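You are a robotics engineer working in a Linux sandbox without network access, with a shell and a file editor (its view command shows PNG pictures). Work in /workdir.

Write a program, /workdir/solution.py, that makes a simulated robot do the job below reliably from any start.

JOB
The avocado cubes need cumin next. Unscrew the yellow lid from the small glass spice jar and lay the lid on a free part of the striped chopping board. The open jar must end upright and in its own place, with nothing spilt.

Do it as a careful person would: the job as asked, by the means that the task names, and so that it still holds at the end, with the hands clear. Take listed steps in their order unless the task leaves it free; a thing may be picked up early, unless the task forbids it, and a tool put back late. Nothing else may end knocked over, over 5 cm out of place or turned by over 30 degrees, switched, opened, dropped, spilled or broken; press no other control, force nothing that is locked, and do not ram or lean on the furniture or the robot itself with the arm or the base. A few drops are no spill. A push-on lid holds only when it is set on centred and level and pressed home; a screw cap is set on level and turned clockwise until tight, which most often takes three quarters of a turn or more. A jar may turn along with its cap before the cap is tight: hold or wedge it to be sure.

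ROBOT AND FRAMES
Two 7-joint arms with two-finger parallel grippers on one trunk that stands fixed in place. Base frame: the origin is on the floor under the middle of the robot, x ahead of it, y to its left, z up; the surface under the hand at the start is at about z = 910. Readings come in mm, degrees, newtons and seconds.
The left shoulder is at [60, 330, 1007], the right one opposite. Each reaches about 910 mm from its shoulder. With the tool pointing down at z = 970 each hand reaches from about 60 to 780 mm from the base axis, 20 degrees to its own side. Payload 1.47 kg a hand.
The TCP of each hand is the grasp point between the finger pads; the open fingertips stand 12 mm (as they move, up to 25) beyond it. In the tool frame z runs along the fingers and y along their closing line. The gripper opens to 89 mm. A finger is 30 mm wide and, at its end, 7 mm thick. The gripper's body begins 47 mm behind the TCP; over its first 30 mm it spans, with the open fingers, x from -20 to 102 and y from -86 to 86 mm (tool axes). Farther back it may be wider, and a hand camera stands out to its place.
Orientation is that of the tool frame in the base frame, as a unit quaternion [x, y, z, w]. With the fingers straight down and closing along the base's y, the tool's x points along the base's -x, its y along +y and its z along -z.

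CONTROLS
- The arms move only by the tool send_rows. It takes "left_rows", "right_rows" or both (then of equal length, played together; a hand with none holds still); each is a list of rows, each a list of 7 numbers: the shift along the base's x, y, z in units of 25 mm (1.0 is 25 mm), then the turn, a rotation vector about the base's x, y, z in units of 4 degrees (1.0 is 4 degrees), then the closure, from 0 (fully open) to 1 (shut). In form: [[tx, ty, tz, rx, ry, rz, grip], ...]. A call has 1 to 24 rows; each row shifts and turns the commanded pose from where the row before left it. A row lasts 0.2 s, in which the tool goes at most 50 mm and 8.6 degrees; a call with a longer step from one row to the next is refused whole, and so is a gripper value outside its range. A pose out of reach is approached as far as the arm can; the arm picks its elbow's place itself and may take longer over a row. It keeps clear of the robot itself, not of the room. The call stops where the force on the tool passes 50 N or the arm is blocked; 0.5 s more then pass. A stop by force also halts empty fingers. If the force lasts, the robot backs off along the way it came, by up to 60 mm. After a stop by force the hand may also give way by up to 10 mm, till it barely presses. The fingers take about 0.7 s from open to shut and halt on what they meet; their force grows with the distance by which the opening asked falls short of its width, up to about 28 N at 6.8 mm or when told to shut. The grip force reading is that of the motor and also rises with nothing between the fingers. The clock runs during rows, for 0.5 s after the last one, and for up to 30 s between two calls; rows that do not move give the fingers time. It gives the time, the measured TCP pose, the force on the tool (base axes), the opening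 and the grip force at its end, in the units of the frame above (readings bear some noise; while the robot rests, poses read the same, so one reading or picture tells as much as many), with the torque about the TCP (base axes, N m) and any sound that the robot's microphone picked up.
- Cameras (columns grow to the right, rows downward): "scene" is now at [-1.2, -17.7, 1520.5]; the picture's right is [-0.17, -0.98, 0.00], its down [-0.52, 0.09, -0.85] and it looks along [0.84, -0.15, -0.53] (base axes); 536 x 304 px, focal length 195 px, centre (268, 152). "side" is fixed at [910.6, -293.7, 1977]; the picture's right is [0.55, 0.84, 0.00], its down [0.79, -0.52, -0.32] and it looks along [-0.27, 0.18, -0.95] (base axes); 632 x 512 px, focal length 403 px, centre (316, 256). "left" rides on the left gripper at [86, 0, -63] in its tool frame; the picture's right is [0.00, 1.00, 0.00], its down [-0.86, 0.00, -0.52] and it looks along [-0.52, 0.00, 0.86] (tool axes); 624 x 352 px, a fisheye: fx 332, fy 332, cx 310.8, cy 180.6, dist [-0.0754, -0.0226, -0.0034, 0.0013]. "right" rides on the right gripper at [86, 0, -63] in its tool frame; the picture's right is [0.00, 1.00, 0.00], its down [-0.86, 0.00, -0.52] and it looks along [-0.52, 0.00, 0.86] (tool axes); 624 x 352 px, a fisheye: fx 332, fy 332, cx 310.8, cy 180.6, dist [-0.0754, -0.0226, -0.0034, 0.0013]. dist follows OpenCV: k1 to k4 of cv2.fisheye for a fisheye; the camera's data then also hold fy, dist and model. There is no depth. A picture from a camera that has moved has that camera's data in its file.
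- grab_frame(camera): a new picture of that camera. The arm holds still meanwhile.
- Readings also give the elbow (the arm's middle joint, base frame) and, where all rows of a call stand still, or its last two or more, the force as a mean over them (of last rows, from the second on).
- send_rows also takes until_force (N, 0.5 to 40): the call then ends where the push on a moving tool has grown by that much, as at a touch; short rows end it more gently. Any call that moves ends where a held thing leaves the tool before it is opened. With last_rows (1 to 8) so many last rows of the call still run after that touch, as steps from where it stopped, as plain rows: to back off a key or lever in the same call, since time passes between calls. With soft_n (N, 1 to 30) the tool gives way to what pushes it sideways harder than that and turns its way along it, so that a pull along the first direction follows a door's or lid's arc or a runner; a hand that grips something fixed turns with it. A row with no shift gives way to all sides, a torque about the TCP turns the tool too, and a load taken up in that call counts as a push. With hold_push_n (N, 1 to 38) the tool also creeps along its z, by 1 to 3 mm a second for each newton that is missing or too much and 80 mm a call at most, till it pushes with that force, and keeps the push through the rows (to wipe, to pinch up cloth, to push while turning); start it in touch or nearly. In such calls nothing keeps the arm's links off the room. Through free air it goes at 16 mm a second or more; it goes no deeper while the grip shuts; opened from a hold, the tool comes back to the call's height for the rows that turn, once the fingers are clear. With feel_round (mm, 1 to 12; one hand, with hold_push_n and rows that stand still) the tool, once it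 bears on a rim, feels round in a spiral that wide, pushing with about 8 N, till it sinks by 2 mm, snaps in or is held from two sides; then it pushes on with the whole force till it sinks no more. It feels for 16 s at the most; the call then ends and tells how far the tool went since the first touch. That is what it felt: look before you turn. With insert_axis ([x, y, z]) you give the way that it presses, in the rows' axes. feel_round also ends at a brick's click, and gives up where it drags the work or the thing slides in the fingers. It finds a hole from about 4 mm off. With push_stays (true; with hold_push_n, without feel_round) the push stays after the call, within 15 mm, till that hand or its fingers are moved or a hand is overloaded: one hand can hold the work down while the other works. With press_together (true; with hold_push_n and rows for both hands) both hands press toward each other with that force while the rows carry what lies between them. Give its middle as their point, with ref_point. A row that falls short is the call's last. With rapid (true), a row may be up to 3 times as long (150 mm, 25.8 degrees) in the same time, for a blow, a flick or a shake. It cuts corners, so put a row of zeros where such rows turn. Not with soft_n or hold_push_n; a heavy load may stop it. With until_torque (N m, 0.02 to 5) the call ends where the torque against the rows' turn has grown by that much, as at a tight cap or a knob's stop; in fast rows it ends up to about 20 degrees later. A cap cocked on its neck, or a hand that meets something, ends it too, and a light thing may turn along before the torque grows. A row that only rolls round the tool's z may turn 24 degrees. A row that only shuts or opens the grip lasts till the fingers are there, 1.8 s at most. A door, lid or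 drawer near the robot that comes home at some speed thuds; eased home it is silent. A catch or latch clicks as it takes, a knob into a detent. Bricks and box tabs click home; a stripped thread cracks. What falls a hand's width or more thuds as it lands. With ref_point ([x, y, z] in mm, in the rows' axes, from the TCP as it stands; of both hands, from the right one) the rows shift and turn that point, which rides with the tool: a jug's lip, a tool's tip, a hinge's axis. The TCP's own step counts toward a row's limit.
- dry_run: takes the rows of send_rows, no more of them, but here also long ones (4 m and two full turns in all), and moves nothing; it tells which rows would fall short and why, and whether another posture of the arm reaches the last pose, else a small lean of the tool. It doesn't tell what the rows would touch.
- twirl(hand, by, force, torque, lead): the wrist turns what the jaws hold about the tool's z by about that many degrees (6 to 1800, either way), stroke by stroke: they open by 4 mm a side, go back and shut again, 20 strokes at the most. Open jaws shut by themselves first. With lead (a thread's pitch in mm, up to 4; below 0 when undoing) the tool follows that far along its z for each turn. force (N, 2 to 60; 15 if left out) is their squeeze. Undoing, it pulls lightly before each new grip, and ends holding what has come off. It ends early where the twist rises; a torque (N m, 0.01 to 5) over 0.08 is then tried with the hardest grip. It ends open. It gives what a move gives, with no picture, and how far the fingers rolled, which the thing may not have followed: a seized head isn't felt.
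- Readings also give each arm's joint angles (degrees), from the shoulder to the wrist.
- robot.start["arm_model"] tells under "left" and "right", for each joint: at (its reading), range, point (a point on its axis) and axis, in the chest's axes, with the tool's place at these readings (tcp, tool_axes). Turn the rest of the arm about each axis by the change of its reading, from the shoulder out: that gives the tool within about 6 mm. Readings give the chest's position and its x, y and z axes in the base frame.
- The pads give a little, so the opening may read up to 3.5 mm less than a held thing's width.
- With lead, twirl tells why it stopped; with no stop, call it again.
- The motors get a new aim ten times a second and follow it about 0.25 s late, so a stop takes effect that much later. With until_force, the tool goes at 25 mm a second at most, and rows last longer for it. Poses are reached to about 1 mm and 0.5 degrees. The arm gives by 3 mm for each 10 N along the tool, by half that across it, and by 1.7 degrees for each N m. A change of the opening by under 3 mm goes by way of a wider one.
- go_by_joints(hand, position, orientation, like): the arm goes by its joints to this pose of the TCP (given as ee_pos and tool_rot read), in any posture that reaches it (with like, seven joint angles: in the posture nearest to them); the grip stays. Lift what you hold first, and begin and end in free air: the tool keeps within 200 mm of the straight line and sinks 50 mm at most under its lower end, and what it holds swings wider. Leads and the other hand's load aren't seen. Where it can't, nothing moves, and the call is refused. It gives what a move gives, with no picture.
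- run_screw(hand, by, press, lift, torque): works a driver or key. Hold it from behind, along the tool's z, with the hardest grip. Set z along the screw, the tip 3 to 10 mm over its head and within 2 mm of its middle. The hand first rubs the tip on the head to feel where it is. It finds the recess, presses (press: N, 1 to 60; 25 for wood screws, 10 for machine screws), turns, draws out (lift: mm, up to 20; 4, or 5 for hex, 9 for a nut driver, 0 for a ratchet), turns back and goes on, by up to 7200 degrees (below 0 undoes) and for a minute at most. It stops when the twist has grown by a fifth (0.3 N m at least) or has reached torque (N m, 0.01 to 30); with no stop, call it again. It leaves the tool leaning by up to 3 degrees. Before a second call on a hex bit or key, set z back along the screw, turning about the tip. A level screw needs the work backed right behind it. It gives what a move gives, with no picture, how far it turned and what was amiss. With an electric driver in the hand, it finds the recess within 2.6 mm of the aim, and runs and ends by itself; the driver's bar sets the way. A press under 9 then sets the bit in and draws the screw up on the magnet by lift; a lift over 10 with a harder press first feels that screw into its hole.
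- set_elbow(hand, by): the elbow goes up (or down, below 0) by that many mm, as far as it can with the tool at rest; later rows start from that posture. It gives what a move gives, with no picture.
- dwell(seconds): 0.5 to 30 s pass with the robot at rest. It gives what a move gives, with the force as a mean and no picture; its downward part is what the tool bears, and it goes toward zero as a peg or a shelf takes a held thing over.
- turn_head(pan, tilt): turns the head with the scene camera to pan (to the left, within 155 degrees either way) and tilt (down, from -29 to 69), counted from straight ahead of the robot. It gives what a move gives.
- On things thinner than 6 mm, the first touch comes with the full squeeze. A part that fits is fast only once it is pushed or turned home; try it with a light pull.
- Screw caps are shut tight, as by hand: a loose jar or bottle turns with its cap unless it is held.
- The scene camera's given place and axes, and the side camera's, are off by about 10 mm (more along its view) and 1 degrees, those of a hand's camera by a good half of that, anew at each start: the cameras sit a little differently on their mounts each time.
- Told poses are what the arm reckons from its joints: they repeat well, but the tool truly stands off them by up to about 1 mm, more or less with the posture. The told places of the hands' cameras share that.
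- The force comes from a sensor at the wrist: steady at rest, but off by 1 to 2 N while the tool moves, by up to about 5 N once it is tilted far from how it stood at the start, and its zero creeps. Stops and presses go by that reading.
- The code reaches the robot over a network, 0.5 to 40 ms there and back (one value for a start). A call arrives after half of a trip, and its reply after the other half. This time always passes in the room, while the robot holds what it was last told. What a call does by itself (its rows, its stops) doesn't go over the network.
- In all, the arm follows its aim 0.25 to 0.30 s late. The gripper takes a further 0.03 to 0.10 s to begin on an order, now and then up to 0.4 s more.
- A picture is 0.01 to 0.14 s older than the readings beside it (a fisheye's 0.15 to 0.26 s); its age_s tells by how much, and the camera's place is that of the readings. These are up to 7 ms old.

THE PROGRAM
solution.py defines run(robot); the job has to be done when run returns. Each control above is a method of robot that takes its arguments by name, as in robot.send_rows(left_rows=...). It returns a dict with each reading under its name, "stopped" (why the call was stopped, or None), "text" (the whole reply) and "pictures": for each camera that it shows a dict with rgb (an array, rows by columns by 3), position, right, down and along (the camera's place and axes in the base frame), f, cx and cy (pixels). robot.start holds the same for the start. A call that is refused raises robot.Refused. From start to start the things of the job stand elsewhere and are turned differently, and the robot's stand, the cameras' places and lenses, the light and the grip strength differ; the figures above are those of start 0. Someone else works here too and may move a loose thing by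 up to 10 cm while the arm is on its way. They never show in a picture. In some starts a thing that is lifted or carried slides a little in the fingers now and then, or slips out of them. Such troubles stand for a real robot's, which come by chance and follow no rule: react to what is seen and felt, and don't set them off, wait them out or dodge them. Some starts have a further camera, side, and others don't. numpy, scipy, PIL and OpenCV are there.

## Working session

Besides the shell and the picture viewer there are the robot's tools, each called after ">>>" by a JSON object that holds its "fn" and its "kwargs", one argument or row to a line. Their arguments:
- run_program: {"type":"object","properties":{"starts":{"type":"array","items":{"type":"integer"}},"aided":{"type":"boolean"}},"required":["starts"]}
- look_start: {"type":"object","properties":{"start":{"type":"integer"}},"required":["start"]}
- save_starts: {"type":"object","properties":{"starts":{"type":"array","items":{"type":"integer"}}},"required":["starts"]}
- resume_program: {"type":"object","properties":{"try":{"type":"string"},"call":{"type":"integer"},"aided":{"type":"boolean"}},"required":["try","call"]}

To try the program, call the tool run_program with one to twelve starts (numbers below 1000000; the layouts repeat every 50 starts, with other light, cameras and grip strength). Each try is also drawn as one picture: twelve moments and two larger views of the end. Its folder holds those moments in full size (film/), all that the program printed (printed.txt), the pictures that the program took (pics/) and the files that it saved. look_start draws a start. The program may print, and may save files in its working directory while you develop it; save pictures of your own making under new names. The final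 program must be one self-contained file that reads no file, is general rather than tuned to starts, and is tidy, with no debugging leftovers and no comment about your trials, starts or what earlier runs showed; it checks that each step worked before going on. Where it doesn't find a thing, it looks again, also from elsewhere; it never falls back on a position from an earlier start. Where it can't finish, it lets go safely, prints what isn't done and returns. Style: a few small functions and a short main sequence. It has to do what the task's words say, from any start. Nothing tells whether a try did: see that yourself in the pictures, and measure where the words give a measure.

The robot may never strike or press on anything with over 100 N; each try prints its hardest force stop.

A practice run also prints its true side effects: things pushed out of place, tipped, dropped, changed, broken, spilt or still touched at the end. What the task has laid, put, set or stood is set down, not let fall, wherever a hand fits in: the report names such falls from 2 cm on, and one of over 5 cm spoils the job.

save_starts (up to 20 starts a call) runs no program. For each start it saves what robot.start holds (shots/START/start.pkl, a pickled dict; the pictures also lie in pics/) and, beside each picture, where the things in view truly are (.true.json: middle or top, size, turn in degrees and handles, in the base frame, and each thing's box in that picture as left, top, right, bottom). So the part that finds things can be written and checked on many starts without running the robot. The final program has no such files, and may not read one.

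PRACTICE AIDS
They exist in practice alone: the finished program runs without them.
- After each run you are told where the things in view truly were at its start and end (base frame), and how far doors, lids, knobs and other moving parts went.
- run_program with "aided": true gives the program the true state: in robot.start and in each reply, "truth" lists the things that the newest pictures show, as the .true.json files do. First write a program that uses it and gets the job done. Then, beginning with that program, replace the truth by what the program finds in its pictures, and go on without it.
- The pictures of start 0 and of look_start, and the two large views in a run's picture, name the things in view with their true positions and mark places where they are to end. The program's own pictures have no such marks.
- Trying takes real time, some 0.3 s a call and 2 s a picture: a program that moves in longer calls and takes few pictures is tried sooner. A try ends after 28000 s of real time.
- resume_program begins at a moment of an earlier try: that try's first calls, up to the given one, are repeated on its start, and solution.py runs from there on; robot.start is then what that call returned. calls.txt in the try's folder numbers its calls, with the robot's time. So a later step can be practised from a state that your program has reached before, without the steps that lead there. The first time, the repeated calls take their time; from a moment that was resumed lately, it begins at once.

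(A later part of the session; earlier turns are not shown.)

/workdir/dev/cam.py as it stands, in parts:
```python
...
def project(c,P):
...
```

View /workdir/v/a.png

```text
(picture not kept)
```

```bash
cd /workdir; cat > dev/data.py <<'EOF'
import json,pickle,numpy as np,glob
from PIL import Image
def load(png):
    c=json.load(open(png[:-4]+'.json'))
    c={k:(np.array(v) if isinstance(v,list) else v) for k,v in c.items()}
    c['rgb']=np.array(Image.open(png).convert('RGB')); return c
def start(i): return pickle.load(open(f'/workdir/shots/{i}/start.pkl','rb'))
def true(i,name):
    for t in json.load(open(f'/workdir/shots/{i}/pics/000_side.true.json'))['things']:
        if t['name']==name: return np.array(t.get('centre',t.get('top')))
EOF
cat > dev/t3.py <<'EOF'
from data import *; from cam import *; import cv2
np.set_printoptions(precision=2,suppress=True,linewidth=200)
def chroma(rgb):
    L=np.log(cv2.GaussianBlur(rgb.astype(np.float32),(0,0),0.8)+8)
    return np.dstack([L[...,0]-L[...,1],L[...,1]-L[...,2]])
for i in range(20):
    s=start(i); lid=true(i,'lid'); out=[]
    for n in ('scene','left','right'):
        c=s['pictures'][n]; ch=chroma(c['rgb'])
        X,Y=np.meshgrid(np.arange(330,600,10.),np.arange(-400,300,10.))
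        uv=project(c,np.dstack([X,Y,X*0+910])).reshape(-1,2).round().astype(int)
        ok=(uv>0).all(1)&(uv[:,0]<ch.shape[1])&(uv[:,1]<ch.shape[0]); ref=np.median(ch[uv[ok,1],uv[ok,0]],0)
        u,v=project(c,lid).round().astype(int); w=10 if n=='scene' else 22
        p=(ch[max(v-w,0):v+w,max(u-w,0):u+w]-ref).reshape(-1,2)
        if len(p)==0: continue
        k=p[np.argsort(-p[:,1])[:(30 if n=='scene' else 300)]]
        out.append(f'{n} ref{ref} lid{np.median(k,0)}')
    print(i,' | '.join(out))
ims=[]
for f in ['004_start5/pics/007_left','004_start5/pics/016_right','008_start5/pics/076_right']:
    c=load(f'../runs/{f}.png'); ch=chroma(c['rgb'])
    ims.append(np.hstack([c['rgb'][...,::-1],cv2.applyColorMap(np.clip(ch[...,0]*400,0,255).astype(np.uint8),cv2.COLORMAP_TURBO),cv2.applyColorMap(np.clip(ch[...,1]*160,0,255).astype(np.uint8),cv2.COLORMAP_TURBO)]))
cv2.imwrite('../v/a.png',cv2.resize(np.vstack(ims),None,fx=.8,fy=.8,interpolation=cv2.INTER_AREA))
EOF
cd dev; python3 t3.py
```

```text
0 scene ref[0.12 0.35] lid[0.13 0.99] | left ref[0.12 0.34] lid[0.16 0.97] | right ref[0.13 0.33] lid[0.02 0.05]
1 scene ref[0.11 0.4 ] lid[0.13 0.94] | left ref[0.14 0.39] lid[0.14 0.95] | right ref[0.07 0.43] lid[0.11 0.59]
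2 scene ref[0.15 0.41] lid[0.15 0.94] | left ref[0.15 0.38] lid[0.16 1.02] | right ref[0.15 0.37] lid[0.14 0.94]
3 scene ref[0.14 0.37] lid[0.12 1.21] | left ref[0.15 0.36] lid[0.17 1.38] | right ref[0.15 0.37] lid[0.17 1.42]
4 scene ref[0.2  0.44] lid[0.17 0.83] | left ref[0.18 0.44] lid[0.19 1.29] | right ref[0.22 0.37] lid[0.18 1.21]
5 scene ref[0.1  0.32] lid[0.16 0.76] | left ref[0.13 0.34] lid[0.09 0.21] | right ref[0.14 0.35] lid[0.11 1.09]
6 scene ref[0.18 0.4 ] lid[0.14 0.89] | left ref[0.17 0.43] lid[0.16 1.14] | right ref[0.16 0.44] lid[0.14 0.96]
7 scene ref[0.17 0.39] lid[0.15 1.21] | left ref[0.18 0.42] lid[0.17 1.23] | right ref[0.2  0.43] lid[0.14 1.24]
8 scene ref[0.14 0.38] lid[0.11 1.18] | left ref[0.18 0.41] lid[0.17 1.41] | right ref[0.16 0.39] lid[0.12 1.27]
9 scene ref[0.14 0.37] lid[0.15 1.22] | left ref[0.12 0.34] lid[0.18 1.3 ] | right ref[0.15 0.37] lid[0.13 1.25]
10 scene ref[0.16 0.39] lid[0.17 0.8 ] | left ref[0.12 0.37] lid[0.19 1.15] | right ref[0.17 0.42] lid[0.13 1.33]
11 scene ref[0.13 0.36] lid[0.17 1.23] | left ref[0.16 0.37] lid[0.16 1.37] | right ref[0.12 0.35] lid[0.15 1.29]
12 scene ref[0.18 0.38] lid[0.16 1.07] | left ref[0.16 0.39] lid[0.17 1.26] | right ref[0.15 0.42] lid[0.03 0.04]
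13 scene ref[0.17 0.42] lid[0.14 0.79] | left ref[0.15 0.41] lid[0.16 0.84] | right ref[0.17 0.39] lid[0.12 1.26]
14 scene ref[0.14 0.38] lid[0.15 1.21] | left ref[0.15 0.42] lid[0.16 1.14] | right ref[0.16 0.42] lid[0.13 0.86]
15 scene ref[0.19 0.43] lid[0.16 1.19] | left ref[0.12 0.38] lid[0.17 1.33] | right ref[0.18 0.45] lid[0.15 1.32]
16 scene ref[0.16 0.37] lid[0.12 1.11] | left ref[0.15 0.37] lid[0.18 1.23] | right ref[0.14 0.38] lid[0.14 0.48]
17 scene ref[0.17 0.4 ] lid[0.14 1.24] | left ref[0.11 0.36] lid[0.15 0.81] | right ref[0.17 0.41] lid[0.12 1.32]
18 scene ref[0.09 0.3 ] lid[0.16 1.01] | left ref[0.15 0.36] lid[0.16 1.19] | right ref[0.13 0.36] lid[0.15 1.21]
19 scene ref[0.19 0.4 ] lid[0.15 1.19] | left ref[0.18 0.42] lid[0.19 1.36] | right ref[0.17 0.43] lid[0.14 1.3 ]
```

View /workdir/v/a.png

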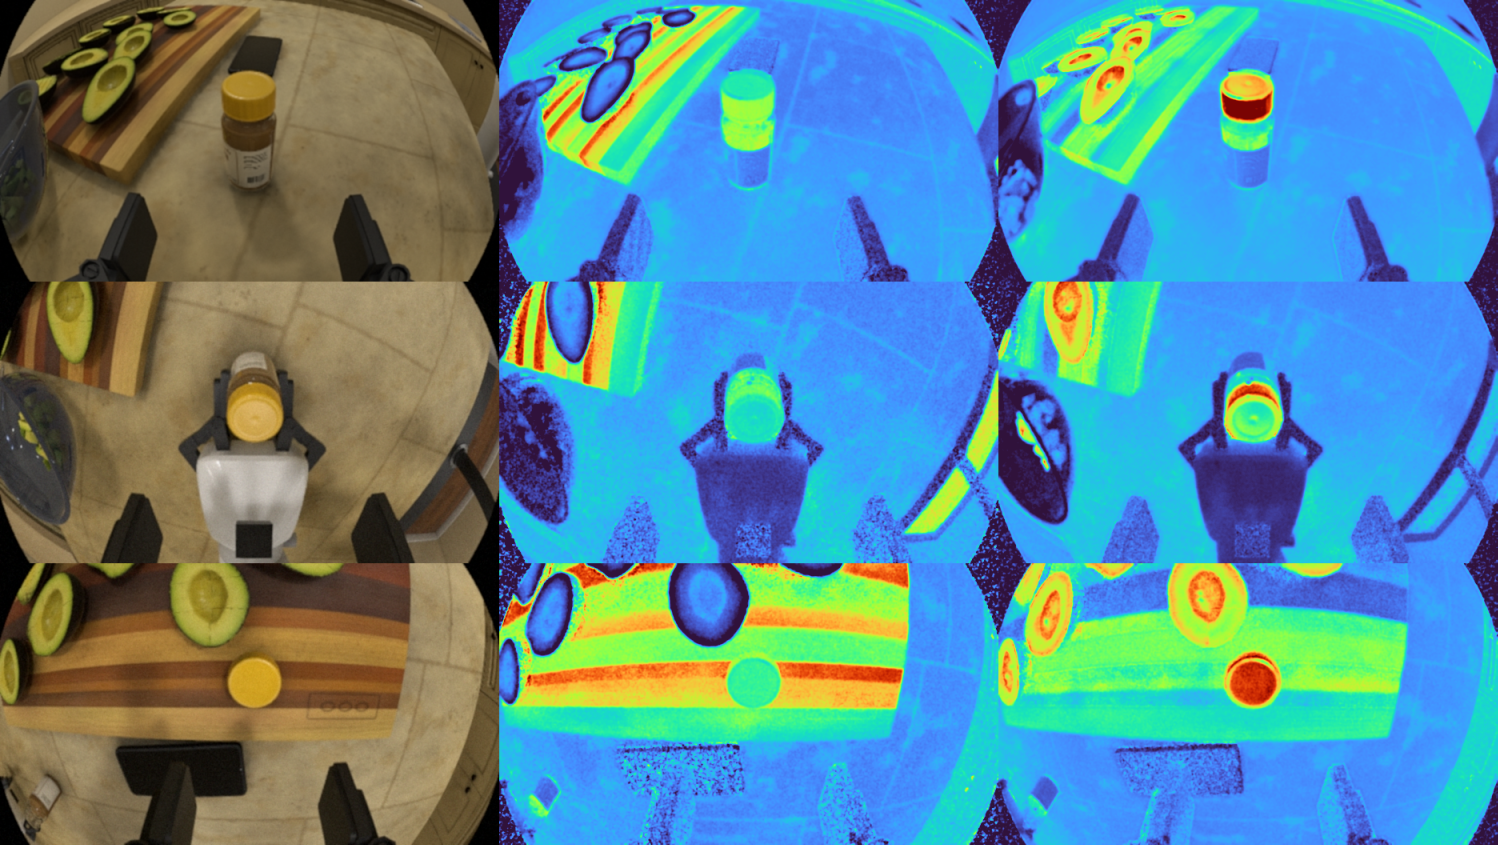

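```bash
cd /workdir; cat > dev/vis.py <<'EOF'
import cv2
import numpy as np
from scipy.spatial.transform import Rotation

COUNTER_Z = 910.0
LID_RADIUS, LID_HEIGHT = 19.5, 18.0
UP = np.array([0.0, 0.0, 1.0])


def project(view, points):
    """Pixels of base-frame points; what is behind the camera lands off the picture."""
    offset = points - view["position"]
    x, y, z = (offset @ view[axis] for axis in ("right", "down", "along"))
    if "dist" in view:
        radius = np.hypot(x, y) + 1e-9
        angle = np.arctan2(radius, z)
        scale = angle * np.polyval([*view["dist"][::-1], 1.0], angle ** 2) / radius
        scale = np.where(angle < 1.1, scale, 1e3)
    else:
        scale = 1.0 / np.maximum(z, 1e-3)
    return view["cx"] + view["f"] * x * scale, view["cy"] + view.get("fy", view["f"]) * y * scale


def sample(view, image, points):
    """The image's values at a 2-D array of points; nan outside the picture."""
    u, v = (np.clip(a, -9, 9999).astype(np.float32) for a in project(view, points))
    return cv2.remap(image, u, v, cv2.INTER_LINEAR, borderValue=(np.nan,) * 3)


def grid(*axes):
    return np.stack(np.meshgrid(*axes, indexing="ij"), axis=-1).astype(float)


def climb(score, centre, spans):
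    """Coarse-to-fine grid search for the point with the highest score."""
    steps = grid(*(np.linspace(-s, s, 9 if s else 1) for s in spans)).reshape(-1, 3)
    for zoom in (1.0, 0.35, 0.12):
        points = centre + zoom * steps
        values = score(points)
        centre = points[np.argmax(values)]
    return centre, float(values.max())


def log_colours(rgb):
    logs = np.log(cv2.GaussianBlur(rgb.astype(np.float32), (0, 0), 0.8) + 8.0)
    return np.dstack([logs[..., 0] - logs[..., 1], logs[..., 1] - logs[..., 2], logs[..., 1]])


def counter_colour(view):
    patch = grid(np.arange(320, 620, 10), np.arange(-350, 350, 10), [COUNTER_Z])[:, :, 0]
    values = sample(view, log_colours(view["rgb"]), patch).reshape(-1, 3)
    values = values[~np.isnan(values[:, 0])]
    return np.median(values[values[:, 1] > 0.6 * np.percentile(values[:, 1], 80)], axis=0)


def ramp(values, low, high):
    return np.clip((values - low) / (high - low), 0.0, 1.0)


def camera_shift(view, tcp, axes):
    corners = np.array([[15, 51.4, 2], [15, 51.4, 12], [15, 44.4, 12], [-15, 44.4, 12], [-15, 44.4, -15]])
    outward = np.array([[0, 1, 0], [0.6, 0, 0.8], [0, -0.6, 0.8], [0, -1, 0]])
    part = np.linspace(0.15, 0.85, 6)[:, None, None]
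    edge = (corners[:-1] + part * np.diff(corners, axis=0)).reshape(-1, 3)
    out = np.tile(outward, (len(part), 1)) * 0.7
    inner, outer = (tcp + np.vstack([p, p * [1, -1, 1]]) @ axes.T for p in (edge - out, edge + out))
    light = np.sqrt(cv2.GaussianBlur(view["rgb"][..., 0].astype(np.float32), (0, 0), 1.0))

    def score(shifts):
        contrast = sample(view, light, outer - shifts[:, None]) - sample(view, light, inner - shifts[:, None])
        return np.nan_to_num(contrast).mean(axis=1)
    coarse = grid(*[np.arange(-12, 12.1, 1.0)] * 3).reshape(-1, 3)
    shift, value = climb(score, coarse[np.argmax(score(coarse))], (1.5, 1.5, 1.5))
    return shift, value, inner - shift, outer - shift


def yellowness(view):
    red, yellow, _ = np.moveaxis(view["tint"], -1, 0)
    return (ramp(yellow, 0.15, 0.8) * ramp(red, 0.02, 0.09) * ramp(red, 0.4, 0.28)).astype(np.float32)


def outline(view, centres, grow, radius=LID_RADIUS, height=LID_HEIGHT):
    angles = np.linspace(0, 2 * np.pi, 32, endpoint=False)
    ring = np.column_stack([np.cos(angles), np.sin(angles), 0 * angles])
    far = np.sign((centres - view["position"]) @ ring.T + radius)
    return centres[:, None] + (radius + grow) * ring + (height / 2 + grow) * far[..., None] * UP


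def lid_score(view, image, centres, band):
    inner, outer = (sample(view, image, outline(view, centres, grow)) for grow in (-band, band))
    return np.nan_to_num(inner - outer).mean(axis=1)
EOF
cat > dev/t4.py <<'EOF'
from data import *; from vis import *; import time
np.set_printoptions(precision=1,suppress=True,linewidth=200)
ims=[];E=[]
for i in range(20):
    s=start(i); lid=true(i,'lid')
    for n in ('left','right'):
        c=s['pictures'][n]; tcp=np.array(s[n+'_ee_pos']); R=Rotation.from_quat(s[n+'_tool_rot']).as_matrix()
        t=time.time(); sh,val,inn,out=camera_shift(c,tcp,R); t=time.time()-t
        if i<4:
            im=cv2.resize(c['rgb'],None,fx=3,fy=3,interpolation=cv2.INTER_CUBIC); im=(255*(im/255.)**.6).astype(np.uint8)
            for P,col in ((inn,(255,0,0)),(out,(0,0,255))):
                for u,v in zip(*project(c,P)): cv2.circle(im,(int(u*3+1),int(v*3+1)),1,col,-1)
            ims.append(np.hstack([im[690:1000,380:700],im[690:1000,1200:1520]]))
        c['tint']=log_colours(c['rgb'])-counter_colour(c); Y=yellowness(c); res=[]
        for d in (0*sh,sh):
            v=dict(c,position=c['position']+d)
            p,sc=climb(lambda P:lid_score(v,Y,P,2.5),lid,(16,16,0)); res.append(np.r_[(p-lid)[:2],sc*10])
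        print(i,n,R.T@sh,'%.1f %.1fs'%(val,t),res[0],res[1],int(np.linalg.norm(lid-c['position'])))
        if res[1][2]>5.5:E.append(np.r_[res[0][:2],res[1][:2]])
E=np.array(E);print(E.mean(0),E.std(0))
cv2.imwrite('../v/a.png',np.vstack([np.hstack(ims[j:j+2]) for j in (0,2,4)])[...,::-1])
EOF
cd dev; python3 t4.py
```

```text
0 left [-6.1  0.5  5.9] 3.9 0.2s [-0.5 -2.6  7.3] [-0.4 -0.5  7.3] 482
0 right [-6.5 -2.6  8.5] 4.3 0.1s [-9.7 16.4  0. ] [-12.9   5.7   0. ] 453
1 left [ 3.4  4.2 -7. ] 4.3 0.1s [-18.8  -3.5   7.5] [-13.4  -1.9   8. ] 503
1 right [ 0.1 -2.8 -5.9] 4.9 0.1s [-11.   -4.9   3.3] [-0.5 -4.5  3.4] 475
2 left [-2.8  4.6  2.3] 4.0 0.1s [-5.4 -3.1  6.4] [-5.4  2.6  6.4] 480
2 right [ 9.2 -4.5 -1. ] 4.3 0.1s [2.4 1.4 5.1] [-5.7 -2.6  5.1] 481
3 left [ 6.  -0.9 -6.1] 4.4 0.1s [2.1 2.1 6.9] [1.4 0.5 7.1] 277
3 right [-2.2 -7.8  7.2] 4.7 0.1s [-3.1  9.9  9.8] [-4.9 -6.6  9.6] 351
4 left [-3.3  3.4  0.9] 5.3 0.1s [-8.  -1.9  6.3] [-5.6  2.6  6.2] 377
4 right [ 3.3 -4.9 -1.3] 5.3 0.1s [6.4 4.5 9.3] [4.  0.  9.4] 388
5 left [ 1.8  2.3 -4.3] 3.9 0.1s [-20.6 -22.1   0.5] [-15.5 -23.5   0.4] 411
5 right [ 0.9 -4.4  8.7] 3.9 0.1s [10.6  5.9  8.2] [ 0.5 -2.1  8.1] 432
6 left [ 1.2  2.  -1.8] 4.5 0.1s [-6.6  4.9  5.3] [-6.3  4.9  5.5] 409
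6 right [-0.9  0.1 -3. ] 5.4 0.1s [-6.6 -4.5  6.7] [-3.5 -4.   7. ] 417
7 left [-4.   0.8  1.2] 5.1 0.1s [-8.  -0.9  9. ] [-5.4  0.   8.9] 426
7 right [ 2.4 -4.   1. ] 3.5 0.1s [-2.1  1.4  9.2] [-5.9 -4.   9.1] 496
8 left [5.4 1.5 2.6] 4.4 0.1s [ 5.7 -2.6  9.2] [-3.5  0.   9. ] 356
8 right [ 2.5 -1.9 -3.2] 3.2 0.1s [-4.  -3.5  9.3] [-4.  -3.1  9.5] 443
9 left [-0.2 -8.8  4.3] 4.1 0.1s [3.5 9.4 6.3] [0.5 1.4 6.3] 358
9 right [ 6.9  4.  -5.9] 3.9 0.1s [ 5.4 -7.5  9.1] [3.1 0.5 9.2] 464
10 left [ 2.9  1.2 -1.2] 3.4 0.1s [0.5 0.9 4.7] [-1.9  1.4  4.7] 289
10 right [-7.   3.5  9.1] 5.6 0.1s [-3.5 -3.1  9.7] [-0.5 -3.6  9.5] 336
11 left [ 0.1 -1.1  3.5] 5.1 0.1s [-0.9 -0.5  5.8] [-4.  -0.5  5.8] 330
11 right [3.5 0.2 3.8] 5.2 0.1s [5.4 0.  9.5] [-0.5 -3.1  9.4] 402
12 left [ 1.2 -1.   4.7] 4.9 0.1s [ 3.5 -1.4  8.2] [-2.6  0.   8.1] 424
12 right [-12.6  -0.4  11.7] 4.3 0.1s [-0.2 23.5  0. ] [ 5.  13.4  0. ] 397
13 left [-6.1 -0.2 -7.6] 3.8 0.1s [-18.3  12.    4.4] [-6.6  7.1  4.9] 479
13 right [-2.1  1.5  5.4] 3.4 0.1s [0.5 1.9 9.2] [-1.4 -0.5  9.2] 419
14 left [-2.6 -6.   5.8] 4.2 0.1s [3.1 8.9 9.3] [-2.6  3.1  9.2] 495
14 right [ 2.6  2.1 -0.2] 3.2 0.1s [-1.4 -8.9  4.9] [-4.  -7.1  4.9] 511
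15 left [-0.9 -0.1  5. ] 5.0 0.1s [2.8 1.4 5.9] [-0.4  2.1  5.8] 285
15 right [-12.3  -1.5   7.4] 4.9 0.1s [-7.5  5.4  9.8] [ 0.5 -1.4  9.6] 371
16 left [ 4.2  8.2 -6.4] 4.8 0.1s [-11.5  -4.    8.2] [-6.6  2.6  8.7] 442
16 right [-2.   1.2  5.5] 3.5 0.1s [ 1.4 -0.5  3.1] [-4. -5.  3.] 461
17 left [-1.2  0.7  3.4] 3.9 0.1s [0.  1.4 7. ] [0.  3.5 6.8] 350
17 right [1.7 3.2 9.6] 3.7 0.1s [ 4.  -4.   9.8] [-1.9 -8.9  9.5] 371
18 left [-2.9 -3.1  7.1] 4.9 0.1s [3.1 0.4 7.6] [-0.9  6.4  6.6] 384
18 right [ 1.  -1.9  8. ] 5.2 0.1s [3.6 1.9 7.3] [-4.  -0.9  6.9] 339
19 left [-5.6  0.4 11.5] 4.6 0.1s [ 4.5 -0.5  9.2] [-8.   2.6  9.1] 417
19 right [-1.   0.5 -8.5] 4.3 0.1s [-14.1 -12.5   8.8] [-4.4 -3.5  9.3] 491
[-1.  -0.1 -2.7 -0.6] [6.6 4.8 3.5 3.1]
```

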